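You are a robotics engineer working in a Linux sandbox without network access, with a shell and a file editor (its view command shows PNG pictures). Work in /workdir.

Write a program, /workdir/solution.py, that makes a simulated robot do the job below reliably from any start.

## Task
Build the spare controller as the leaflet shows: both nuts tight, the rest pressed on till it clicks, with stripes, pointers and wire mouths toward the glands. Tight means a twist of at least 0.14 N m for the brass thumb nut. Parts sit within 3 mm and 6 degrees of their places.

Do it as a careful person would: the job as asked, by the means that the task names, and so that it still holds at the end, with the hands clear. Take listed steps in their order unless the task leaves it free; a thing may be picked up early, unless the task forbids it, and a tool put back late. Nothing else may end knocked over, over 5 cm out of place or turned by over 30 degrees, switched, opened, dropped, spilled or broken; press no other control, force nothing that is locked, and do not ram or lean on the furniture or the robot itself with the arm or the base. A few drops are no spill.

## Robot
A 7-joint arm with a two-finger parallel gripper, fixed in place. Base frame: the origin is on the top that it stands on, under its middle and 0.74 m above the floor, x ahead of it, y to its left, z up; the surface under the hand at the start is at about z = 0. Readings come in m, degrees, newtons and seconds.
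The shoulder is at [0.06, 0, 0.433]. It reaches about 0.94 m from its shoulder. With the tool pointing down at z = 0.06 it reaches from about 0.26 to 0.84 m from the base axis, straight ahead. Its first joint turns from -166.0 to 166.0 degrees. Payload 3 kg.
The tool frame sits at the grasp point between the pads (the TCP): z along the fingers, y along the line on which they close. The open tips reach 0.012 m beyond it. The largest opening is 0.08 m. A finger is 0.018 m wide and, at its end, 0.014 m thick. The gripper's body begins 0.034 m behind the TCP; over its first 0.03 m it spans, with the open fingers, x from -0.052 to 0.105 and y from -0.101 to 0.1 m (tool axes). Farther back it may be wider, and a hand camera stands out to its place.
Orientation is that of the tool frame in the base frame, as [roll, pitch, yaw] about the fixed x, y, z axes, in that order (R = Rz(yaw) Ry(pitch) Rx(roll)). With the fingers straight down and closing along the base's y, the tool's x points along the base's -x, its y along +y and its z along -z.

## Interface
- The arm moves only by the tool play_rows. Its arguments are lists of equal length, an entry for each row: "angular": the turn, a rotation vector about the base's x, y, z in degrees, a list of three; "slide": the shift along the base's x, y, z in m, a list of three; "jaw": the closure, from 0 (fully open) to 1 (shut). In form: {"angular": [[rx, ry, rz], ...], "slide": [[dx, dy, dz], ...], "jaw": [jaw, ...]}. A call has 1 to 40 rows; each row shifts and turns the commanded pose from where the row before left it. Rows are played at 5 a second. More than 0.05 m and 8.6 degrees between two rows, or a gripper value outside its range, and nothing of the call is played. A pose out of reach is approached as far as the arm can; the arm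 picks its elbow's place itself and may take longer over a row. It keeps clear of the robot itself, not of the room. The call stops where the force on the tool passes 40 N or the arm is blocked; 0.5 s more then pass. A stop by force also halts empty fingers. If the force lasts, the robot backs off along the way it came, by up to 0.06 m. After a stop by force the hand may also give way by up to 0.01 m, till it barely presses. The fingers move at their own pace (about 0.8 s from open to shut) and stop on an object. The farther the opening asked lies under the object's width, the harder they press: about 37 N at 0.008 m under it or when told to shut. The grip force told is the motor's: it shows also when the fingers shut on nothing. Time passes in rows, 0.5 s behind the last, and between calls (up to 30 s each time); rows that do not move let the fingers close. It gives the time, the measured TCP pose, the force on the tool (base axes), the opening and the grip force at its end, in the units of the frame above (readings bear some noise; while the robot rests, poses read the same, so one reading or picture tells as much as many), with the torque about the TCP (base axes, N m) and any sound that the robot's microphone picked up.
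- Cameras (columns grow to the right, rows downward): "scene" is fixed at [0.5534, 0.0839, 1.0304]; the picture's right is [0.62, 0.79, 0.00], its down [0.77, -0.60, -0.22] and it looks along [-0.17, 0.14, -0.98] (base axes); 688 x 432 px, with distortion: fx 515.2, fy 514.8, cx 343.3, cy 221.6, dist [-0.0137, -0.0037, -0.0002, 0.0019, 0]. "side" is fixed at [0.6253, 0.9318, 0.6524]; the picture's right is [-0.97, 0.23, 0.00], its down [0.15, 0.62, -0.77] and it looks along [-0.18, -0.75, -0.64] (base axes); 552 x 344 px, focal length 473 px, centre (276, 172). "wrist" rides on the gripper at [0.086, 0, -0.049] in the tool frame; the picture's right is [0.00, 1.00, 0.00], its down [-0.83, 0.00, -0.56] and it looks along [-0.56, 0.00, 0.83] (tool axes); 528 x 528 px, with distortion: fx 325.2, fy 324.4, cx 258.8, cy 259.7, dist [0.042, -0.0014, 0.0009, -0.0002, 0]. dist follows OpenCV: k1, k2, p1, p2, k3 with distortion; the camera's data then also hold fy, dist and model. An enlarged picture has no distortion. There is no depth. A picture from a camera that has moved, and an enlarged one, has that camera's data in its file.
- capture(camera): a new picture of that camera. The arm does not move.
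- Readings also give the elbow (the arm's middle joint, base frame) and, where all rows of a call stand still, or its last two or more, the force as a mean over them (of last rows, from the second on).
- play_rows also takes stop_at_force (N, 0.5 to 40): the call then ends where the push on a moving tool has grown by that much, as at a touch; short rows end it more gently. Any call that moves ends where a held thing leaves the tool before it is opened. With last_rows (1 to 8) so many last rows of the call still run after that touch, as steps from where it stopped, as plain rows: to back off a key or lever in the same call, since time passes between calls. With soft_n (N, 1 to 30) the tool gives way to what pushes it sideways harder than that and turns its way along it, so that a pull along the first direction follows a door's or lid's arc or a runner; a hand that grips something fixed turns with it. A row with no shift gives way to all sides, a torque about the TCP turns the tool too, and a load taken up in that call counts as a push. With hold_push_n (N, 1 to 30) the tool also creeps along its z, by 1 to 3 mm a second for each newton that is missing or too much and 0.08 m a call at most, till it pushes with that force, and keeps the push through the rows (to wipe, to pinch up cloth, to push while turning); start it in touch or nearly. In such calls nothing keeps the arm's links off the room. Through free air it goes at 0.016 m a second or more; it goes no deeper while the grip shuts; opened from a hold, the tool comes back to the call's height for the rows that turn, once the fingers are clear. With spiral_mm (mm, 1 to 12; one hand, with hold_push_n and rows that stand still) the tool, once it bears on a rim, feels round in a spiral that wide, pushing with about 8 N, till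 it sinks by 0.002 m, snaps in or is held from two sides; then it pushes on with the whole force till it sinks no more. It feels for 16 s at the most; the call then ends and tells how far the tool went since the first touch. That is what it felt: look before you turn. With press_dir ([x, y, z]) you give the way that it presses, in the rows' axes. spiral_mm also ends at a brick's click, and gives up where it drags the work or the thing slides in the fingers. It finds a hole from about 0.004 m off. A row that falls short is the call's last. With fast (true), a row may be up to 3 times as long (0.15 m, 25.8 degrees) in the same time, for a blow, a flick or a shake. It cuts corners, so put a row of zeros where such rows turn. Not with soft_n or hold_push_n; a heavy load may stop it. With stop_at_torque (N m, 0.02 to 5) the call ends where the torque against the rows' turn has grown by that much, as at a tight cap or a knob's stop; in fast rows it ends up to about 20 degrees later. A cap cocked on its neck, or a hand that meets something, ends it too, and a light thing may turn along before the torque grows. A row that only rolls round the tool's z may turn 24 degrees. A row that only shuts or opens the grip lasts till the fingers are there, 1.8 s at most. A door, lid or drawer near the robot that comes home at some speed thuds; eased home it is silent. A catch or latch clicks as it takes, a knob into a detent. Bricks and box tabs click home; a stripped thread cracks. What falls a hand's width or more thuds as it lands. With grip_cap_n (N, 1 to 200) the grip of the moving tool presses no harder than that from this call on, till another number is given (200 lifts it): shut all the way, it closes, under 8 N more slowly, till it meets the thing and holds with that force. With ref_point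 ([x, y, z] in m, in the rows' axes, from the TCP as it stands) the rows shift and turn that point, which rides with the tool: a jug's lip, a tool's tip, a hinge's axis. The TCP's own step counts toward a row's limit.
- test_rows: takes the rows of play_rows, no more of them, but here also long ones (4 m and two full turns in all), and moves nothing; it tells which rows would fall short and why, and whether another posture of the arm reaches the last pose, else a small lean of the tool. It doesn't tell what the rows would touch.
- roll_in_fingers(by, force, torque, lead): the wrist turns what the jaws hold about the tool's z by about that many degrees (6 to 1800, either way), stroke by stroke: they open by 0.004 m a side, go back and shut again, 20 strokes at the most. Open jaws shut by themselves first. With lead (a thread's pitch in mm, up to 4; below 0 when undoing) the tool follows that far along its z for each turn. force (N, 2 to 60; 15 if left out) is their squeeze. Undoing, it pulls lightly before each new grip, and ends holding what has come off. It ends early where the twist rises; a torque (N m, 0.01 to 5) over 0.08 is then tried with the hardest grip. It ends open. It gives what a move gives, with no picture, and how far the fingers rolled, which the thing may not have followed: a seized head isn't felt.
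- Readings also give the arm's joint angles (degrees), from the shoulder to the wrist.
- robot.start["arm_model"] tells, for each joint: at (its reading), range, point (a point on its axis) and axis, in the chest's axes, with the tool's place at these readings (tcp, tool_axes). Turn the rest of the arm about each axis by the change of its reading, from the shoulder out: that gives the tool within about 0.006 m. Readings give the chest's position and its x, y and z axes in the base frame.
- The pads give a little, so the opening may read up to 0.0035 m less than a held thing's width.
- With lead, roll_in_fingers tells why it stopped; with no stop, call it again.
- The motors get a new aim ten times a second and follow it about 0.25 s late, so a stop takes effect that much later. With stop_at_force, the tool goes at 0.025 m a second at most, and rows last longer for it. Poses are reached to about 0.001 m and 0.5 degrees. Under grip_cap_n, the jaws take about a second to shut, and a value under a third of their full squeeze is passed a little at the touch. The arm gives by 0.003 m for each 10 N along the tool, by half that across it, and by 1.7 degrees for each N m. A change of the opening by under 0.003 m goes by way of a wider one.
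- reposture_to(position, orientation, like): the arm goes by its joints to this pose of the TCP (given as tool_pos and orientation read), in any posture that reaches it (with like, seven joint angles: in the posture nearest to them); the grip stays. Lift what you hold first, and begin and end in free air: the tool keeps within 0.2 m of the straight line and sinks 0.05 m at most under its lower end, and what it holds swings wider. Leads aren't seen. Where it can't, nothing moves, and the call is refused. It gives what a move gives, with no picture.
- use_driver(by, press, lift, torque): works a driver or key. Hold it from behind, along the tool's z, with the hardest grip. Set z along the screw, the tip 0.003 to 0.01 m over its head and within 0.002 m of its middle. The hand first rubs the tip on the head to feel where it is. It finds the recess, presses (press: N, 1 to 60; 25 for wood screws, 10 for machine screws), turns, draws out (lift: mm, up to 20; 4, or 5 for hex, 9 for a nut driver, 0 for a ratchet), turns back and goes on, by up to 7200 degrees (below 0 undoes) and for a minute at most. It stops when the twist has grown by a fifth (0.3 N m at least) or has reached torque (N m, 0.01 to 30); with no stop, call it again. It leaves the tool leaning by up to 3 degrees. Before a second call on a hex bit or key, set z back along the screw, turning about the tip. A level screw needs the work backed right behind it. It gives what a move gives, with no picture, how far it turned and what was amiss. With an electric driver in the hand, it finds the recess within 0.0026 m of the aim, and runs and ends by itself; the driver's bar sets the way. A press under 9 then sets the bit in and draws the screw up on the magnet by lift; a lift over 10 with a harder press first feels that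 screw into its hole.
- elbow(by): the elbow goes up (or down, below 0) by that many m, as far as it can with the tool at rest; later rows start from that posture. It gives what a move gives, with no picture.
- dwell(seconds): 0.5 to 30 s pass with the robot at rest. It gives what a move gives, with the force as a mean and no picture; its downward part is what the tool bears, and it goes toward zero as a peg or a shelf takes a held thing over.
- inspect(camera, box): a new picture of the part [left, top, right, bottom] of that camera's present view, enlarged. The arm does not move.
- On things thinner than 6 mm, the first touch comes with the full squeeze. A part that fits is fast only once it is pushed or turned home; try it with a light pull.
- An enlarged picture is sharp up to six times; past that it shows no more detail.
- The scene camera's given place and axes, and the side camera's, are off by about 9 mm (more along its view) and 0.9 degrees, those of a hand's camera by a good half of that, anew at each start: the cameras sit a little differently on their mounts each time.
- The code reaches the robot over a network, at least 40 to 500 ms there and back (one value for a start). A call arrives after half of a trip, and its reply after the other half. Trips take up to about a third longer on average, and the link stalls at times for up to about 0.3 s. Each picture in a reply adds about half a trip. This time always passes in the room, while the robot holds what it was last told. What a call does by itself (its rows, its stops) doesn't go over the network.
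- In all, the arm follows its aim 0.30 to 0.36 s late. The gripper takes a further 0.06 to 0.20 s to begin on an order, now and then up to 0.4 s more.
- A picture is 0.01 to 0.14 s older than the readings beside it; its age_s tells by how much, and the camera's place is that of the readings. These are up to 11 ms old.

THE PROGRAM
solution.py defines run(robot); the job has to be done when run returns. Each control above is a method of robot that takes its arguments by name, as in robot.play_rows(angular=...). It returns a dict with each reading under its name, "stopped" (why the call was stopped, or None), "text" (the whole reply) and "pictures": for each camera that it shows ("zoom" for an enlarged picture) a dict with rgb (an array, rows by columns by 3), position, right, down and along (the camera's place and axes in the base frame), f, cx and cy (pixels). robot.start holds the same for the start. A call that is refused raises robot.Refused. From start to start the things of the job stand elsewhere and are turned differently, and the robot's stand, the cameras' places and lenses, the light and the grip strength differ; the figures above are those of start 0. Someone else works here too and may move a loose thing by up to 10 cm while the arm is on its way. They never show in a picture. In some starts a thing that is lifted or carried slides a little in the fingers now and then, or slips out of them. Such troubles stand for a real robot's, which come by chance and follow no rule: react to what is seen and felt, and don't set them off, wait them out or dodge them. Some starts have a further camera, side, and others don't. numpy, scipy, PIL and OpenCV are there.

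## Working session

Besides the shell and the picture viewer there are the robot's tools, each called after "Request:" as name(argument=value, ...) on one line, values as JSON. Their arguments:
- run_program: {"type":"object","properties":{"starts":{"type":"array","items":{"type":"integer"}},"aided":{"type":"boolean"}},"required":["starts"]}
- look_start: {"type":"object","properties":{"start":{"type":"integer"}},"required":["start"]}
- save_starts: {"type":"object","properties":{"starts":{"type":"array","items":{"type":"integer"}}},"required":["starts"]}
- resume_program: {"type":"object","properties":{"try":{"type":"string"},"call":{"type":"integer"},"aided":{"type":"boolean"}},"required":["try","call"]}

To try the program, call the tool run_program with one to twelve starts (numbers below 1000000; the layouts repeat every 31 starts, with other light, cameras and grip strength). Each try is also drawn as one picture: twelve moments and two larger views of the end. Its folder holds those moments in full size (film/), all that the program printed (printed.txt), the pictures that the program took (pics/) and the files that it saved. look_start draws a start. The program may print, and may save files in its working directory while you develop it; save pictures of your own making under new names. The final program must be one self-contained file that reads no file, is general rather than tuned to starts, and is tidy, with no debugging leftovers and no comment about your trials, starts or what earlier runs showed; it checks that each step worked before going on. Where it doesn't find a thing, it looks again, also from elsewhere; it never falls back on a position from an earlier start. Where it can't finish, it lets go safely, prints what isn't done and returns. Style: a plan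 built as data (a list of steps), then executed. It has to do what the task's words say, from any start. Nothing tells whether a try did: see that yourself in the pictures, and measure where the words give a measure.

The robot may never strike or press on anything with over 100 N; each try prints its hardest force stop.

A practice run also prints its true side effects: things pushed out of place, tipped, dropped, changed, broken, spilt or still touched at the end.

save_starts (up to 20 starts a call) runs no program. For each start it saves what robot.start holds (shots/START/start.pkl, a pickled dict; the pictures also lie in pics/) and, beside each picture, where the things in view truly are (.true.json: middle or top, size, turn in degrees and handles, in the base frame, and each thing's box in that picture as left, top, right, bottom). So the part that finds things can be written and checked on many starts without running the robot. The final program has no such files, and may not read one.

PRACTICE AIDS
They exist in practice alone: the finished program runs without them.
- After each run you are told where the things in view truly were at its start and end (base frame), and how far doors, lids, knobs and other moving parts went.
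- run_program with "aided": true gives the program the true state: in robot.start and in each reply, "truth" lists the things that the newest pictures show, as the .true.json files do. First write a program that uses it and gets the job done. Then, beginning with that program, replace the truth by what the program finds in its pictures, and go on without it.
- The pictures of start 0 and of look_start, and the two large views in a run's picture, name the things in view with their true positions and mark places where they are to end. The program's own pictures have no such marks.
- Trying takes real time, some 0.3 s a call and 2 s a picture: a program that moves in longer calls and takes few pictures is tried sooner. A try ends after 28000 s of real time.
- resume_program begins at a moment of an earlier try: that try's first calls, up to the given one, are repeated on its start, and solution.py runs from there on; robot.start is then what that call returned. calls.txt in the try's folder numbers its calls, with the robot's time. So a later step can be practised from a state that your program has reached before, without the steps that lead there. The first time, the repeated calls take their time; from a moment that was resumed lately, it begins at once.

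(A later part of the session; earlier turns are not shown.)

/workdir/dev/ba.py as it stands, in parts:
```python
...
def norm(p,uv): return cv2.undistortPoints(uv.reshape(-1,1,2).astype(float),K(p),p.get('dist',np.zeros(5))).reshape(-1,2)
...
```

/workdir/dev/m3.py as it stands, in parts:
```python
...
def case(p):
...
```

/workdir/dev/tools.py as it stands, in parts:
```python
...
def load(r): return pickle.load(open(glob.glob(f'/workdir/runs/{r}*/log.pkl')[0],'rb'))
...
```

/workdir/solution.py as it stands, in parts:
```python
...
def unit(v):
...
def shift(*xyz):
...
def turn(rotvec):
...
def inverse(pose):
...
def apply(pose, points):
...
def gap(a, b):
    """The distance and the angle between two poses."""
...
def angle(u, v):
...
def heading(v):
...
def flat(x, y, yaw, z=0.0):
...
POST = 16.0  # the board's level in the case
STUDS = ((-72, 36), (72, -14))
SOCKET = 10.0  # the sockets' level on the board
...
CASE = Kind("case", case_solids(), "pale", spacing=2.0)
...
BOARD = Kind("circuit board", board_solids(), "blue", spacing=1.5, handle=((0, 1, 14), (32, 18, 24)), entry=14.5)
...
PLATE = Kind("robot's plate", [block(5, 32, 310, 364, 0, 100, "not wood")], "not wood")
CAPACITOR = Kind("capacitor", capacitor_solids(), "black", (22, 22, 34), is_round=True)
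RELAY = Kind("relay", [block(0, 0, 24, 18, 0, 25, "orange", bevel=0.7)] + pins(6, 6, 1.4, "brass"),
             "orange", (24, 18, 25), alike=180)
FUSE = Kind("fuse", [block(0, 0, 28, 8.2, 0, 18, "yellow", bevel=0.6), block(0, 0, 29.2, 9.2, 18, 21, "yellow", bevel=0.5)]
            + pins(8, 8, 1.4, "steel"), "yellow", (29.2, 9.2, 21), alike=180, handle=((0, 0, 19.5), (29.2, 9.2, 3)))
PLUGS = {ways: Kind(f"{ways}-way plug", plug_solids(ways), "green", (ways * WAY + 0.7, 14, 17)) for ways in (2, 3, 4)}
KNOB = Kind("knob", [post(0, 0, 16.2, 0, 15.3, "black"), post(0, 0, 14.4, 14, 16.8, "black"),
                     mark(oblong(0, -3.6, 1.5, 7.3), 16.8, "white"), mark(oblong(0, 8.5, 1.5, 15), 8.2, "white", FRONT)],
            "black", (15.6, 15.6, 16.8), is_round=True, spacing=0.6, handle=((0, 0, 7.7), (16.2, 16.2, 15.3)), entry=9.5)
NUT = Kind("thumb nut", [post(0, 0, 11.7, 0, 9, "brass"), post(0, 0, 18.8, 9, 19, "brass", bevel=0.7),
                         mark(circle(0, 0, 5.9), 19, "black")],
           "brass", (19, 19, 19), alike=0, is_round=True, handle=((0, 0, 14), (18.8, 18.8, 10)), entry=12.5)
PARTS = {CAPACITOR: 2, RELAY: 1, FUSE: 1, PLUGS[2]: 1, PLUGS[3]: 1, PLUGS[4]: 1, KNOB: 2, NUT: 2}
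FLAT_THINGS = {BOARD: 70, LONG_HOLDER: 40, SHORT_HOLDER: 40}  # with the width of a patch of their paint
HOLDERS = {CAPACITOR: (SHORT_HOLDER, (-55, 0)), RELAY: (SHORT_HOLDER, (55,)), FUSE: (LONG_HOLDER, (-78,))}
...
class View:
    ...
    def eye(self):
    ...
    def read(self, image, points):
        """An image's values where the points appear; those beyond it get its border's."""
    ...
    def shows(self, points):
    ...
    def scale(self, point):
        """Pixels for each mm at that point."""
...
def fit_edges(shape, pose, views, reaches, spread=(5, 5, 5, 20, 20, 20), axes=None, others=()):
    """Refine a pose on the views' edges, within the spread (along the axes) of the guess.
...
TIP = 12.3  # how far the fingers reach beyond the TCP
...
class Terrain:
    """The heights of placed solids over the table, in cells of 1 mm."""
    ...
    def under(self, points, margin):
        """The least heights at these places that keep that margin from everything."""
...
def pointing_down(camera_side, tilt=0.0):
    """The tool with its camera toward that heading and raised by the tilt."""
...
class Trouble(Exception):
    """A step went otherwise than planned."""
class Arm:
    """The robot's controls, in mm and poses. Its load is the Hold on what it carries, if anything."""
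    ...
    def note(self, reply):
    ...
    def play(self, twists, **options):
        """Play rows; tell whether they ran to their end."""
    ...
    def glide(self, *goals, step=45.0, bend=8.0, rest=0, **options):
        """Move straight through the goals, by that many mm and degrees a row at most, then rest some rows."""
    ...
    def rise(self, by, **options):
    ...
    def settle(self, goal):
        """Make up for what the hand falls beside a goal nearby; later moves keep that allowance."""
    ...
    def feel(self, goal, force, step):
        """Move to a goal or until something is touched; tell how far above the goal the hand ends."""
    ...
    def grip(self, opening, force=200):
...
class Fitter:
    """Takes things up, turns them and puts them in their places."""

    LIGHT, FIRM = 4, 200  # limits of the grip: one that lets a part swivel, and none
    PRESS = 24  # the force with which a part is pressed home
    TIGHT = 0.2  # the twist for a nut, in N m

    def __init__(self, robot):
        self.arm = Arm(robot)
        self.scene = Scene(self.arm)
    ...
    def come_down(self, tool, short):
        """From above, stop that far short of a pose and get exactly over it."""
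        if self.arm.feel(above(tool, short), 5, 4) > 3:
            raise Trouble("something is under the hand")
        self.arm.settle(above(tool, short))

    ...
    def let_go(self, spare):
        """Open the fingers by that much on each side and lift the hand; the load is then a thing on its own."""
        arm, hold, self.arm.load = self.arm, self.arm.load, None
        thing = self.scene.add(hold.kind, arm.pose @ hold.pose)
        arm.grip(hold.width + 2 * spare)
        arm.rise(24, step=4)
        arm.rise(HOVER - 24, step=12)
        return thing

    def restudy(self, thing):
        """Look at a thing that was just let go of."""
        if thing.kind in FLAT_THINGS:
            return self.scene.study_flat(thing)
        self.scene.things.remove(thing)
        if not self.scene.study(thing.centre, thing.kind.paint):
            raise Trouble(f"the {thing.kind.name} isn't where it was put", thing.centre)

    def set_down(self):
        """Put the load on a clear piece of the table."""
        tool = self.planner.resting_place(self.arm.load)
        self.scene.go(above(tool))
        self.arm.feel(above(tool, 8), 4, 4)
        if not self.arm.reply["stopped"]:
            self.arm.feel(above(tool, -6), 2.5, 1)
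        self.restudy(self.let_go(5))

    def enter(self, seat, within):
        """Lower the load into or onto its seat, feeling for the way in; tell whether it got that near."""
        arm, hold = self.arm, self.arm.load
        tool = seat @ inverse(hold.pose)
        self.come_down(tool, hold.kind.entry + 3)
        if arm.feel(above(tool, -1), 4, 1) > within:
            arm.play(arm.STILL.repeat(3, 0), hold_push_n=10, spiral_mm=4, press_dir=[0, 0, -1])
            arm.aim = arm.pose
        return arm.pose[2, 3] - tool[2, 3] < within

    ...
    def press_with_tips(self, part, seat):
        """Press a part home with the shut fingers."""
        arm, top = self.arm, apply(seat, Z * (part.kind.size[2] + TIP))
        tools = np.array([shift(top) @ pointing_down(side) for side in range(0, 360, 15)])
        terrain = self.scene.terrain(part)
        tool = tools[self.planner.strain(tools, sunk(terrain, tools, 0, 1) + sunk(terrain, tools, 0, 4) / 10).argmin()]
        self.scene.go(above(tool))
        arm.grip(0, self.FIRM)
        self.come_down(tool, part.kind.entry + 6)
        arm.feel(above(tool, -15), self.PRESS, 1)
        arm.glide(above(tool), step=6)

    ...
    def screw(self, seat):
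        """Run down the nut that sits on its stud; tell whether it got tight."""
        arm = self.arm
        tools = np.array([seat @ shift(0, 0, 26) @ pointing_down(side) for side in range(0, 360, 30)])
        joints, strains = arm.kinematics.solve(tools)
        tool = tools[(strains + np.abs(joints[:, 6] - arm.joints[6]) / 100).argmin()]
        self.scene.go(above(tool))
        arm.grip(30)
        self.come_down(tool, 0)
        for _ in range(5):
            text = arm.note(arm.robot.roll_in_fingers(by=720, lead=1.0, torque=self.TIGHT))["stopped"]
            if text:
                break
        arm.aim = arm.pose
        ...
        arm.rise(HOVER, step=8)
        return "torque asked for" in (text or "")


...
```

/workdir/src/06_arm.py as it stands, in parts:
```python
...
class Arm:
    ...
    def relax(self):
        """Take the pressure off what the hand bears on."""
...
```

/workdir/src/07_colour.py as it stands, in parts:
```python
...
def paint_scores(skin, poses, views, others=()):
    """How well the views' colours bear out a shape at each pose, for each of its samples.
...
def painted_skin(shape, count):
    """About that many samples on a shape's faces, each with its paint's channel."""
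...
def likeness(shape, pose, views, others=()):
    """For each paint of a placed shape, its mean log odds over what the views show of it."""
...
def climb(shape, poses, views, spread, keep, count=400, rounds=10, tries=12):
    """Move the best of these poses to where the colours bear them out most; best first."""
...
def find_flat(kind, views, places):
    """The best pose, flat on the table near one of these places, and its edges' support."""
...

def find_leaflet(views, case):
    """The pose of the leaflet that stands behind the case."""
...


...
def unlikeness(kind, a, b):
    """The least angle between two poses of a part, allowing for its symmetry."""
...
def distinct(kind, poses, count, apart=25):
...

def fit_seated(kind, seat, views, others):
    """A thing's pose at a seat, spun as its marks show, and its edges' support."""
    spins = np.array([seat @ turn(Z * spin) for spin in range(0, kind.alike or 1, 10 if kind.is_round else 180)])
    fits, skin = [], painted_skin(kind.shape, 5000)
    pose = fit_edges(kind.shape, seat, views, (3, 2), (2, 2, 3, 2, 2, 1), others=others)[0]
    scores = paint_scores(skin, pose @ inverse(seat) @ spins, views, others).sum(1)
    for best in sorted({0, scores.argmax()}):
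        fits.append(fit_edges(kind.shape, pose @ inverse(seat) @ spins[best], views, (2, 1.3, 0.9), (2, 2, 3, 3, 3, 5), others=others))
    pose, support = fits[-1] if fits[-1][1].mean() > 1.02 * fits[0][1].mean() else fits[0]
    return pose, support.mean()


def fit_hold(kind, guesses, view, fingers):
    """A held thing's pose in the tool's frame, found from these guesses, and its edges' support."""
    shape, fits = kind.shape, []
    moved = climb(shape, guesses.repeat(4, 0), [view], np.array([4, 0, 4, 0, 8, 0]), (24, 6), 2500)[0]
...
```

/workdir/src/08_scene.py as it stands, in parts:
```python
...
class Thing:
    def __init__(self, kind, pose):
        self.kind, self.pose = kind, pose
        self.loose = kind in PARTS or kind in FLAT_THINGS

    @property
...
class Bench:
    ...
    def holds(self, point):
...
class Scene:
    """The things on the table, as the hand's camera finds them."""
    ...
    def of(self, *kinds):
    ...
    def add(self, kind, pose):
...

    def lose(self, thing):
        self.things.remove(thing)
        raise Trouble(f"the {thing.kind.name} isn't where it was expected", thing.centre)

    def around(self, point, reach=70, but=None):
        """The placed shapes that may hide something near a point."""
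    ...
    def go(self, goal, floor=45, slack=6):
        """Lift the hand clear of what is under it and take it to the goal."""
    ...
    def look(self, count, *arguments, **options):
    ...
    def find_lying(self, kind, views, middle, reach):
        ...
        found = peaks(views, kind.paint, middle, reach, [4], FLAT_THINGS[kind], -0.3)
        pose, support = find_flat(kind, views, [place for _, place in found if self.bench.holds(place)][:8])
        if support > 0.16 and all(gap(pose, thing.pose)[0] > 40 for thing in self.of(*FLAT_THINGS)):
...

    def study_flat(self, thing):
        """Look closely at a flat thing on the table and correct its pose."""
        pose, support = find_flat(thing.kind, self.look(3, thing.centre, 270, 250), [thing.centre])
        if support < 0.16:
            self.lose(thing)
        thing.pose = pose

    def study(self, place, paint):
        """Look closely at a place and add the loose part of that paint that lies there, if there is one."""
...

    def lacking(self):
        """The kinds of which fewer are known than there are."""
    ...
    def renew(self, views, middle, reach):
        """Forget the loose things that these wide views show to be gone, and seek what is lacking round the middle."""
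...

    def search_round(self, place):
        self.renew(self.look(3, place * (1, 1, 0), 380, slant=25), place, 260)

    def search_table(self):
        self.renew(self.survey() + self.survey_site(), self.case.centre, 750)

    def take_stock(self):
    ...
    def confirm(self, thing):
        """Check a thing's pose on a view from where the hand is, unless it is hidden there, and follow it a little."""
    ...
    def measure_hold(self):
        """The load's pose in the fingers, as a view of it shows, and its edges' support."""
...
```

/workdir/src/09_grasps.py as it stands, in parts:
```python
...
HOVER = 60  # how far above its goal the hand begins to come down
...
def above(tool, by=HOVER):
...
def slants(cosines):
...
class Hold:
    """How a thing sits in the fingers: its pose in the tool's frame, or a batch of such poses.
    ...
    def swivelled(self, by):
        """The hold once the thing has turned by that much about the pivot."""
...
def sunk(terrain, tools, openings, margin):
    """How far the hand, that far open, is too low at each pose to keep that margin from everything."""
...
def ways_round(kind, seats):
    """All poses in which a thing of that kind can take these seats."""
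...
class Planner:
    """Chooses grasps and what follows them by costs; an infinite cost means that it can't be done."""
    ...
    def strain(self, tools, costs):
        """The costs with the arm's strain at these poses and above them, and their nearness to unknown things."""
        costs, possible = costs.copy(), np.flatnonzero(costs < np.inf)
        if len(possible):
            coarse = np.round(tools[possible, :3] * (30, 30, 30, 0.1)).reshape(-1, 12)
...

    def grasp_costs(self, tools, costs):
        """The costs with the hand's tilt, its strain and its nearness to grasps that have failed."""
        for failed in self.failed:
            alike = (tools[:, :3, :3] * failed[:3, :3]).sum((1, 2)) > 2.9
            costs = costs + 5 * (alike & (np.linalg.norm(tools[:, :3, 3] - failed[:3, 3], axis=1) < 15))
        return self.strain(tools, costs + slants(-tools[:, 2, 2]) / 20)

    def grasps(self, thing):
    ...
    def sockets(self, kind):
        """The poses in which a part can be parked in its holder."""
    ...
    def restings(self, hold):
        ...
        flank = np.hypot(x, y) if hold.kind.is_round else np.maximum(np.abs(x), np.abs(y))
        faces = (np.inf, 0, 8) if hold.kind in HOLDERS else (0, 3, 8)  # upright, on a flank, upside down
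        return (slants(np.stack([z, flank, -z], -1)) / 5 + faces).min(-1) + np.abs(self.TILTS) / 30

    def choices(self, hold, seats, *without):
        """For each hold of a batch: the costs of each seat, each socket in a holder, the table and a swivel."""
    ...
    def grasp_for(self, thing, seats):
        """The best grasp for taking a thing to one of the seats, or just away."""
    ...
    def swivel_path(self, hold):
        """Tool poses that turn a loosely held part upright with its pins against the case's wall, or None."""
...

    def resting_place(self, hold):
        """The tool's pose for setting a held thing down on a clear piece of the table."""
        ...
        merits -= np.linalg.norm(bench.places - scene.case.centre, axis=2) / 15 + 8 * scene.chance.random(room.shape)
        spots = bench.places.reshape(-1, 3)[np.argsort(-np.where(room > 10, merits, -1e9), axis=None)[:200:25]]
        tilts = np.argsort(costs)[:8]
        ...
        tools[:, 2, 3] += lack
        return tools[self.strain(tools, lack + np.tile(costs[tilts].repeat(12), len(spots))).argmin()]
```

```bash
cd /workdir; cat > src/10_skills.py <<'E'


# ---------------------------------------------------------------- handling

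def in_seat(kind, pose, seat):
    """Whether a thing at that pose is home in a seat. Pins set a part's turn, so it only has to be the right way round."""
    x, y, z = apply(inverse(seat), pose[:3, 3])
    level = angle(pose[:3, 2], seat[:3, 2]) < 4.5
    return np.hypot(x, y) < 3.2 and abs(z) < 2.2 and level and unlikeness(kind, pose, seat) < (20 if len(kind.pins) else 5.5)


def on_stud(_, pose, seat):
    x, y, z = apply(inverse(seat), pose[:3, 3])
    return np.hypot(x, y) < 4 and z < 9 and angle(pose[:3, 2], seat[:3, 2]) < 12


class Fitter:
    """Takes things up, turns them and puts them in their places."""

    LIGHT, GENTLE, FIRM = 4, 15, 200  # limits of the grip: for a swivel, for a rough hold, and none
    PRESS, HARD_PRESS = 24, 32  # the forces with which a part is pressed home: in the fingers, and under their tips
    TIGHT = 0.2  # the twist for a nut, in N m

    def __init__(self, robot):
        self.arm = Arm(robot)
        self.scene = Scene(self.arm)
        self.planner = Planner(self.scene)

    def go_over(self, tool):
        try:
            self.scene.go(above(tool))
        except Unreachable:
            self.planner.failed.append(tool)
            raise

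    def come_down(self, tool, short):
        """From above, stop that far short of a pose and get exactly over it."""
        if self.arm.feel(above(tool, short), 5, 4) > 3:
            self.planner.failed.append(tool)
            raise Trouble("something is under the hand")
        self.arm.settle(above(tool, short))

    def close_on(self, thing, hold, spare):
        """Lower the open fingers round a thing and shut them; tell whether they hold it."""
        arm, tool = self.arm, thing.pose @ inverse(hold.pose)
        self.come_down(tool, 30)
        if arm.feel(tool, 4, 2) > 3:
            return False
        if arm.stopped:
            arm.rise(0.8)
        arm.grip(0, self.GENTLE if hold.rough else self.FIRM)
        square = -4 < arm.opening - hold.width < 2.5
        if not (square or thing.kind in PARTS and 5 < arm.opening < hold.width + 2 * spare - 1):
            arm.grip(hold.width + 2 * spare)
            return False
        pose = shift(apply(inverse(arm.pose), tool[:3, 3]) * (1, 0, 1)) @ hold.pose
        arm.load = Hold(thing.kind, pose, None if square and not hold.rough else arm.opening)
        return True

    def pick(self, grasp):
        arm, scene, thing, hold = self.arm, self.scene, grasp.thing, grasp.hold
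        self.go_over(thing.pose @ inverse(hold.pose))
        arm.grip(hold.width + 2 * grasp.spare)
        scene.confirm(thing)
        if not self.close_on(thing, hold, grasp.spare):
            self.planner.failed.append(thing.pose @ inverse(hold.pose))
            scene.lose(thing, "wasn't caught by the fingers")
        scene.things.remove(thing)
        arm.rise(12, step=4)
        plate, outward = Terrain([(PLATE.bulk, np.eye(4))]), unit(thing.centre * (1, 1, 0))
        corners = apply(thing.pose, thing.kind.shape.corners)
        clear = next(by for by in itertools.count(0, 5) if plate.under(corners + by * outward, 6).max() < 50)
        if clear:  # it lies partly under the robot's plate
            arm.glide(above(arm.aim, 15), shift(clear * outward) @ above(arm.aim, 15), step=5, stop_at_force=5)
        arm.rise(HOVER - 12, step=12)

    def examine(self, sure=True):
        """Bring the hold up to date. It turns rough if it isn't square, or if it is neither seen nor sure."""
        arm, kind = self.arm, self.arm.load.kind
        pose, support = self.scene.measure_hold()
        hold = Hold(kind, pose if support > 0.18 else arm.load.pose)
        known = (sure or support > 0.18) and abs(arm.opening + 1 - hold.width) < 3.5
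        arm.load = hold if known else Hold(kind, hold.pose, arm.opening)

    def swivel(self, path):
        """Turn the load upright in a light grip by stroking its pins against the case's wall."""
        arm, lean = self.arm, self.arm.load.lean
        self.come_down(path[0], 0)
        arm.grip(0, self.LIGHT)
        arm.glide(*path[1:], step=5, bend=5, stop_at_force=10)
        arm.grip(0, self.FIRM)
        arm.load = arm.load.swivelled(lean)
        arm.rise(HOVER, step=12)
        self.examine(sure=False)
        if arm.load.lean > max(lean / 2, 20):
            self.planner.failed.append(path[0])

    def let_go(self, spare):
        """Open the fingers by that much on each side and lift the hand; the load is then a thing on its own."""
        arm = self.arm
        arm.relax()
        thing, width, arm.load = self.scene.add(arm.load.kind, arm.pose @ arm.load.pose), arm.load.width, None
        arm.grip(max(width, arm.opening) + 2 * spare)
        arm.rise(24, step=4)
        arm.rise(HOVER - 24, step=12)
        return thing

    def set_down(self):
        """Put the load on a clear piece of the table."""
        arm, tool = self.arm, self.planner.resting_place(self.arm.load)
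        self.go_over(tool)
        arm.feel(above(tool, 14 if arm.load.rough else 8), 4, 4)
        if not arm.stopped:
            arm.feel(above(tool, -6), 2.5, 1)
        self.scene.restudy(self.let_go(5))

    def enter(self, seat, within):
        """Lower the load into or onto its seat, feeling for the way in; tell whether it got that near."""
        arm, hold = self.arm, self.arm.load
        tool = seat @ inverse(hold.pose)
        self.come_down(tool, hold.kind.entry + 3)
        if arm.feel(above(tool, -1), 4, 1) > within:
            arm.play(arm.STILL.repeat(3, 0), hold_push_n=10, spiral_mm=4, press_dir=[0, 0, -1])
            arm.aim = arm.pose
        x, y, z = arm.pose[:3, 3] - tool[:3, 3]
        return -3 < z < within and np.hypot(x, y) < 4.5

    def press_in(self, seat):
        """Enter the load and press it down; tell whether it clicked or at least stayed firm in the fingers."""
        arm, hold = self.arm, self.arm.load
        arm.clicked, level = False, (seat @ inverse(hold.pose))[2, 3]
        if not (self.enter(seat, hold.kind.entry - 2) or arm.clicked):
            return False
        arm.feel(above(arm.aim, level - 11 - arm.aim[2, 3]), self.PRESS, 1)
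        arm.relax()
        return arm.clicked or arm.pose[2, 3] > level - 2

    def bring(self, seats, put):
        """Get the load into one of the seats by that means and return the seat, or else park it or set it down."""
        arm, scene, examined, swivels, misses = self.arm, self.scene, False, 0, 0
        studied = []
        for _ in range(14):
            way, tools = self.planner.next_move(arm.load, seats, swivels)
            kind, place = arm.load.kind, tools[0] @ arm.load.pose
            if way == "table" or misses == 3:
                break
            if way == "holder" and not studied:
                studied = scene.of(HOLDERS[kind][0])
                scene.restudy(studied[0])
            elif not (examined and max(gap(above(tools[0]), arm.pose)) < 10):
                self.go_over(tools[0])
                self.examine()
                examined = True
            elif way == "swivel":
                self.swivel(tools)
                examined, swivels = False, swivels + 1
            elif way == "seat" and put(place):
                return place
            elif way == "holder" and self.enter(place, kind.entry - 3):
                return scene.restudy(self.let_go(4))
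            else:
                arm.rise(30, step=6)
                self.planner.failed += [tools[0]] * (misses > 0)
                examined, misses = False, misses + 1
        return self.set_down()

    def fetch(self, things, seats=(), put=None):
        """Take up the handiest of these things and bring it to a seat, which is returned, or out of the way."""
        seats = ways_round(things[0].kind, seats)
        grasp = min((self.planner.grasp_for(thing, seats) for thing in things), key=lambda grasp: grasp.cost)
        if grasp.cost == np.inf:
            self.scene.lose(grasp.thing, "leaves the fingers no room")
        self.pick(grasp)
        return self.bring(seats, put)

    def press_with_tips(self, part, seat):
        """Press a part home with the shut fingers."""
        arm, top = self.arm, apply(seat, Z * (part.kind.size[2] + TIP))
        tools = np.array([shift(top) @ pointing_down(side) for side in range(0, 360, 15)])
        terrain = self.scene.terrain(part)
        tool = self.planner.handiest(tools, sunk(terrain, tools, 0, 1) + sunk(terrain, tools, 0, 4) / 10)
        self.go_over(tool)
        arm.grip(0, self.FIRM)
        self.come_down(tool, part.kind.entry + 6)
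        arm.feel(above(tool, -13), self.HARD_PRESS, 1)
        arm.glide(above(tool), step=6)

    def screw(self, seat):
        """Run down the nut that sits on its stud; tell whether it got tight."""
        arm = self.arm
        tools = np.array([seat @ shift(0, 0, 28.5) @ pointing_down(side) for side in range(0, 360, 30)])
        tool = self.planner.handiest(tools, sunk(self.scene.terrain(*self.scene.of(NUT)), tools, 30, 0))
        self.go_over(tool)
        arm.grip(30)
        self.come_down(tool, 0)
        for _ in range(6):
            stopped = arm.note(arm.robot.roll_in_fingers(by=720, lead=1.0, torque=self.TIGHT))
            arm.aim = arm.pose
            if stopped:
                break
            if arm.pose[2, 3] < tool[2, 3] - 4.5:  # the tips keep clear of the sockets and the rim
                arm.glide(above(tool, -3.5), step=3, rest=1)
        arm.grip(34)
        arm.rise(HOVER, step=8)
        return "torque asked for" in stopped

    def sits(self, thing, seat, count=2):
        """Whether new views show a thing in its seat; a doubt is put to more views. A thing not near it is lost."""
        scene, kind, views = self.scene, thing.kind, []
        looks = scene.looks(apply(seat, kind.shape.middle), 250, 2 * kind.shape.radius + 30, slant=40)
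        for _ in range(2):
            views += itertools.islice(looks, count)
            pose, seen = fit_seated(kind, seat, views, scene.around(thing.centre, but=thing))
            if seen and in_seat(kind, pose, seat):
                break
        if not seen:
            scene.lose(thing, "isn't in its place")
        thing.pose = pose
        return in_seat(kind, pose, seat)
E
cat > src/11_plan.py <<'E'


# ---------------------------------------------------------------- the job

class Job(Fitter):
    """The steps of the leaflet. Each either ends with its work checked or raises Trouble."""

    ATTEMPTS = 10

    def take_stock(self):
        self.scene.take_stock()

    def on_site(self):
        """The loose parts that lie in the case or on the board."""
        sites = [(inverse(site.pose), (96, 65) if site.kind is CASE else (83, 52)) for site in self.scene.of(CASE, BOARD)]
        return [part for part in self.scene.loose(*PARTS)
                if any((np.abs(apply(back, part.centre)[:2]) < half).all() for back, half in sites)]

    def supply(self, kind, seats, put, is_in=in_seat):
        """Get a loose thing of that kind into one of the seats, clearing the site for it; return it and its seat."""
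        scene = self.scene
        for _ in range(12):
            for thing, seat in itertools.product(scene.loose(kind), seats):
                if is_in(kind, thing.pose, seat):
                    self.arm.clicked = False
                    return thing, seat
            if strays := [part for part in self.on_site() if part.kind is not kind]:
                self.fetch(strays)
                continue
            if not scene.loose(kind):
                scene.search_table()
            if not scene.loose(kind):
                raise Trouble(f"no {kind.name} is to be seen")
            if kind is BOARD:
                scene.restudy(scene.loose(BOARD)[0])
            seat = self.fetch(self.on_site() or scene.loose(kind), seats, put)
            if seat is not None:
                return self.let_go(2.2 if put == self.press_in else 4), seat
        raise Trouble(f"no way was found to get the {kind.name} into its place")

    def free_seats(self, kind, places):
        seats = [self.scene.of(BOARD)[0].pose @ shift(place) for place in places]
        taken = [part.seat for part in self.scene.of(kind) if not part.loose]
        return [seat for seat in seats if all(gap(seat, other)[0] > 8 for other in taken)]

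    def set_board(self):
        board, seat = self.supply(BOARD, [self.scene.case.pose @ shift(0, 0, POST)], lambda seat: self.enter(seat, 3))
        if not self.sits(board, seat, 3):
            raise Trouble("the board doesn't lie on its posts")
        board.seat = seat

    def fasten(self, kind, *places):
        while seats := self.free_seats(kind, places):
            nut, seat = self.supply(kind, seats, lambda seat: self.enter(seat, 7), on_stud)
            tight = self.screw(seat)
            if not (self.sits(nut, seat) and tight):
                raise Trouble("the nut isn't tight on the board")
            nut.seat = seat

    def check_board(self):
        """Measure the board where the nuts have left it."""
        board = self.scene.of(BOARD)[0]
        views = self.scene.look(4, board.centre, 250, 240, spin=2)
        pose, seen = fit_seated(BOARD, board.pose, views, self.scene.around(board.centre, but=board))
        if not (seen and in_seat(BOARD, pose, board.seat)):
            raise Trouble("the board isn't seen on its posts")
        board.pose = pose

    def press_on(self, kind, *places):
        while seats := self.free_seats(kind, places):
            part, seat = self.supply(kind, seats, self.press_in)
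            if not (self.arm.clicked and self.sits(part, seat)):
                self.press_with_tips(part, seat)
                if not self.sits(part, seat):
                    raise Trouble(f"the {kind.name} doesn't sit in its place")
            part.seat = seat

    def check_parts(self, *steps):
        """Look the pressed parts over, and do these steps again for any that has left its seat."""
        scene = self.scene
        views = scene.look(3, scene.of(BOARD)[0].centre + 10 * Z, 230, 190)
        for part in [part for part in scene.of(*PARTS) if not part.loose and part.kind is not NUT]:
            pose, seen = fit_seated(part.kind, part.seat, views, scene.around(part.centre, but=part))
            if not (seen and in_seat(part.kind, pose, part.seat)):
                seat, part.seat = part.seat, None
                part.seat = seat if self.sits(part, seat) else None
        for step in steps:
            step.action(self, *step.arguments)

    def recover(self, place):
        """Get the hand empty, and look again at what lies round the place of a trouble."""
        place = self.arm.pose[:3, 3] if place is None else place
        if self.arm.load:
            self.set_down()
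        if self.scene.case:
            self.scene.search_round(place)

    def perform(self, step):
        """Do a step, recovering from what goes wrong; tell whether it got done."""
        trouble = None
        for _ in range(self.ATTEMPTS):
            try:
                if trouble:
                    self.recover(getattr(trouble, "place", None))
                step.action(self, *step.arguments)
                return True
            except (Trouble, self.arm.robot.Refused) as new:
                print(f"{step.title}: {new}")
                trouble = new.with_traceback(None)
        return False

    def withdraw(self):
        """Leave the hand empty and high above the table."""
        for _ in range(4):
            with contextlib.suppress(Trouble):
                if self.arm.load:
                    self.set_down()
                self.scene.go(turn(Z * heading(self.arm.pose[:3, 3])) @ shift(430, 0, 330) @ pointing_down(180), slack=40)
                return


def step(title, action, *arguments):
    return SimpleNamespace(title=title, action=action, arguments=arguments)


PRESSINGS = [  # places are in the board's frame
    step("both capacitors", Job.press_on, CAPACITOR, (-36, 33, SOCKET), (-4, 33, SOCKET)),
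    step("relay", Job.press_on, RELAY, (-52, -2, SOCKET)),
    step("fuse", Job.press_on, FUSE, (38, 0, SOCKET)),
    step("two-way plug", Job.press_on, PLUGS[2], (-50, -36, SOCKET)),
    step("three-way plug", Job.press_on, PLUGS[3], (-12, -36, SOCKET)),
    step("four-way plug", Job.press_on, PLUGS[4], (32, -36, SOCKET)),
    step("both knobs", Job.press_on, KNOB, (34, 34, 10.5), (66, 34, 10.5)),
]
PLAN = [
    step("find the things", Job.take_stock),
    step("board onto the studs", Job.set_board),
    step("both nuts tight", Job.fasten, NUT, *((x, y, 2) for x, y in STUDS)),
    step("check of the board", Job.check_board),
    *PRESSINGS,
    step("last check", Job.check_parts, *PRESSINGS),
]


def run(robot):
    job = Job(robot)
    left = list(itertools.dropwhile(job.perform, PLAN))
    job.withdraw()
    print("Not done: " + "; ".join(step.title for step in left) if left else "The controller is built.")
E
python3 - <<'E'
import re
def sub(f,a,b):
    s=open(f).read(); assert s.count(a)==1,(f,a,s.count(a)); open(f,'w').write(s.replace(a,b))
f='src/08_scene.py'
sub(f,'''        self.kind, self.pose = kind, pose
        self.loose = kind in PARTS or kind in FLAT_THINGS
''','''        self.kind, self.pose, self.seat = kind, pose, None

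    @property
    def loose(self):
        return self.seat is None and (self.kind in PARTS or self.kind in FLAT_THINGS)
''')
sub(f,'''    def lose(self, thing):
        self.things.remove(thing)
        raise Trouble(f"the {thing.kind.name} isn't where it was expected", thing.centre)
''','''    def lose(self, thing, why="isn't where it was expected"):
        """Give up what is known of a thing, so that it is sought anew."""
        self.things.remove(thing)
        raise Trouble(f"the {thing.kind.name} {why}", thing.centre)
''')
sub(f,'''    def study_flat(self, thing):
        """Look closely at a flat thing on the table and correct its pose."""
        pose, support = find_flat(thing.kind, self.look(3, thing.centre, 270, 250), [thing.centre])
        if support < 0.16:
            self.lose(thing)
        thing.pose = pose

''','')
sub(f,'''    def lacking(self):''','''    def restudy(self, thing):
        """Look closely at a loose thing and correct its pose."""
        if thing.kind in PARTS:
            self.things.remove(thing)
            if not self.study(thing.centre, thing.kind.paint):
                raise Trouble(f"the {thing.kind.name} isn't where it was put", thing.centre)
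        else:
            pose, support = find_loose(thing.kind, self.look(3, thing.centre, 270, 250), [thing.centre])
            if support < 0.16:
                self.lose(thing)
            thing.pose = pose

    def lacking(self):''')
sub(f,'''        pose, support = find_flat(kind, views, [place for _, place in found if self.bench.holds(place)][:8])''',
'''        pose, support = find_loose(kind, views, [place for _, place in found if self.bench.holds(place)][:8])''')
sub(f,'''    def search_round(self, place):
        self.renew(self.look(3, place * (1, 1, 0), 380, slant=25), place, 260)
''','''    def search_round(self, place):
        """Seek a single lacking part right at a place; unless that is all, look at everything round it."""
        lacking, place = self.lacking(), place * (1, 1, 0) + 15 * Z
        if not (len(lacking) == 1 and lacking[0] in PARTS and self.study(place, lacking[0].paint)) or self.lacking():
            self.renew(self.look(3, place, 380, slant=25), place, 260)
''')
f='src/07_colour.py'
sub(f,'''def find_leaflet(views, case):''','''def find_loose(kind, views, places):
    """As find_flat, but the board may also lie aslant on other things."""
    fits = [find_flat(kind, views, places)]
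    for place in places[:2] if kind is BOARD and fits[0][1] < 0.3 else ():
        showing = sorted((view for view in views if view.shows(place)), key=lambda view: -view.scale(place))[:4]
        poses = np.array([flat(*place[:2], yaw, z) for yaw in range(0, 360, 15) for z in (8, 24)])
        poses = climb(with_rim(kind), poses, showing, np.array([12, 12, 5, 5, 5, 10]), (36, 4), 900, 18)[0]
        for pose in distinct(kind, poses, 2):
            for way in (pose, pose @ turn(Z * 180)):
                way = climb(with_rim(kind), way[None], showing, np.full(6, 2.5), (1, 1), 3000, 10, 20)[0][0]
                way, support = fit_edges(kind.shape, way, showing, (6, 4, 3, 2, 1.5), (5, 5, 5, 5, 5, 5))
                fits.append((way, 0.85 * support.mean() * (likeness(kind.shape, way, showing)[kind.paint] > 0)))
    return max(fits, key=lambda fit: fit[1])


def find_leaflet(views, case):''')
sub(f,'with_rim(kind), poses','kind.shape, poses'); sub(f,'with_rim(kind), way','kind.shape, way')
s=open(f).read(); a=s.index('def fit_seated'); b=s.index('def fit_hold')
s=s[:a]+'''def fit_seated(kind, seat, views, others):
    """A thing's pose in or just over a seat, spun as its marks show, and whether it is plainly seen there."""
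    def refined(pose, reaches):
        pose, support = fit_edges(kind.shape, pose, views, reaches, (2, 2, 3, 3, 3, 5), others=others)
        return pose, support.mean()

    pose = max((refined(seat @ shift(0, 0, z), (3, 2)) for z in (0, 4.5)), key=lambda fit: fit[1])[0]
    spins = np.array([pose @ turn(Z * spin) for spin in range(0, kind.alike or 1, 10 if kind.is_round else 180)])
    scores = paint_scores(painted_skin(kind.shape, 5000), spins, views, others).sum(1)
    fits = [refined(spins[best], (2, 1.3, 0.9)) for best in sorted({0, scores.argmax()})]
    pose, support = fits[-1] if fits[-1][1] > 1.02 * fits[0][1] else fits[0]
    return pose, support > 0.23 and likeness(kind.shape, pose, views, others)[kind.paint] > 0.3


'''+s[b:]; open(f,'w').write(s)
f='src/09_grasps.py'
sub(f,'''        """The costs with the arm's strain at these poses and above them, and their nearness to unknown things."""
        costs, possible = costs.copy(), np.flatnonzero(costs < np.inf)
''','''        """The costs with the arm's strain at these poses and above them, and their nearness to unknown things and to failures."""
        costs, possible = costs.copy(), np.flatnonzero(costs < np.inf)
        for failed in self.failed:
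            alike = (tools[:, :3, :3] * failed[:3, :3]).sum((1, 2)) > 2.9
            costs += 5 * (alike & (np.linalg.norm(tools[:, :3, 3] - failed[:3, 3], axis=1) < 15))
''')
sub(f,'''    def grasp_costs(self, tools, costs):
        """The costs with the hand's tilt, its strain and its nearness to grasps that have failed."""
        for failed in self.failed:
            alike = (tools[:, :3, :3] * failed[:3, :3]).sum((1, 2)) > 2.9
            costs = costs + 5 * (alike & (np.linalg.norm(tools[:, :3, 3] - failed[:3, 3], axis=1) < 15))
        return self.strain(tools, costs + slants(-tools[:, 2, 2]) / 20)
''','''    def farness(self, tools):
        return np.array([np.dot(gap(tool, self.scene.arm.pose), (1 / 400, 1 / 200)) for tool in tools])

    def handiest(self, tools, costs):
        return tools[(self.strain(tools, costs) + self.farness(tools)).argmin()]

    def grasp_costs(self, tools, costs):
        return self.strain(tools, costs + slants(-tools[:, 2, 2]) / 20)
''')
sub(f,'''        faces = (np.inf, 0, 8) if hold.kind in HOLDERS else (0, 3, 8)  # upright, on a flank, upside down
''','''        faces = (np.inf, 0, 8) if hold.kind in HOLDERS else (0, 3, 8) if len(hold.kind.pins) else (0, 9, 18)  # up, flank, down
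''')
sub(f,'''    def resting_place(self, hold):''','''    def next_move(self, hold, seats, swivels):
        """What is best done with a load that has been swivelled so often: the way's name and the tool's poses."""
        seating, parking, resting, swivelling = (costs.ravel() for costs in self.choices(hold, seats))
        least = min(costs.min(initial=np.inf) for costs in (seating, parking, resting))
        path = self.swivel_path(hold) if swivelling[0] + 2.5 * swivels < least else None
        if path is not None:
            return "swivel", path
        for way, places, costs in (("seat", seats, seating), ("holder", self.sockets(hold.kind), parking)):
            if costs.min(initial=np.inf) == least:
                tools = places @ inverse(hold.pose)
                return way, tools[[(costs + self.farness(tools)).argmin()]]
        return "table", [self.scene.arm.pose]

    def resting_place(self, hold):''')
sub(f,'''        spots = bench.places.reshape(-1, 3)[np.argsort(-np.where(room > 10, merits, -1e9), axis=None)[:200:25]]''',
'''        spots = bench.places.reshape(-1, 3)[np.argsort(20 * np.maximum(0, 10 - room) - merits, axis=None)[:200:25]]''')
sub(f,'''        return tools[self.strain(tools, lack + np.tile(costs[tilts].repeat(12), len(spots))).argmin()]''',
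'''        return self.handiest(tools, lack + np.tile(costs[tilts].repeat(12), len(spots)))''')
E
./mk && python3 -c "import solution"; python3 -m pyflakes solution.py 2>&1 | head
```

```text
python3.13: No module named pyflakes
```

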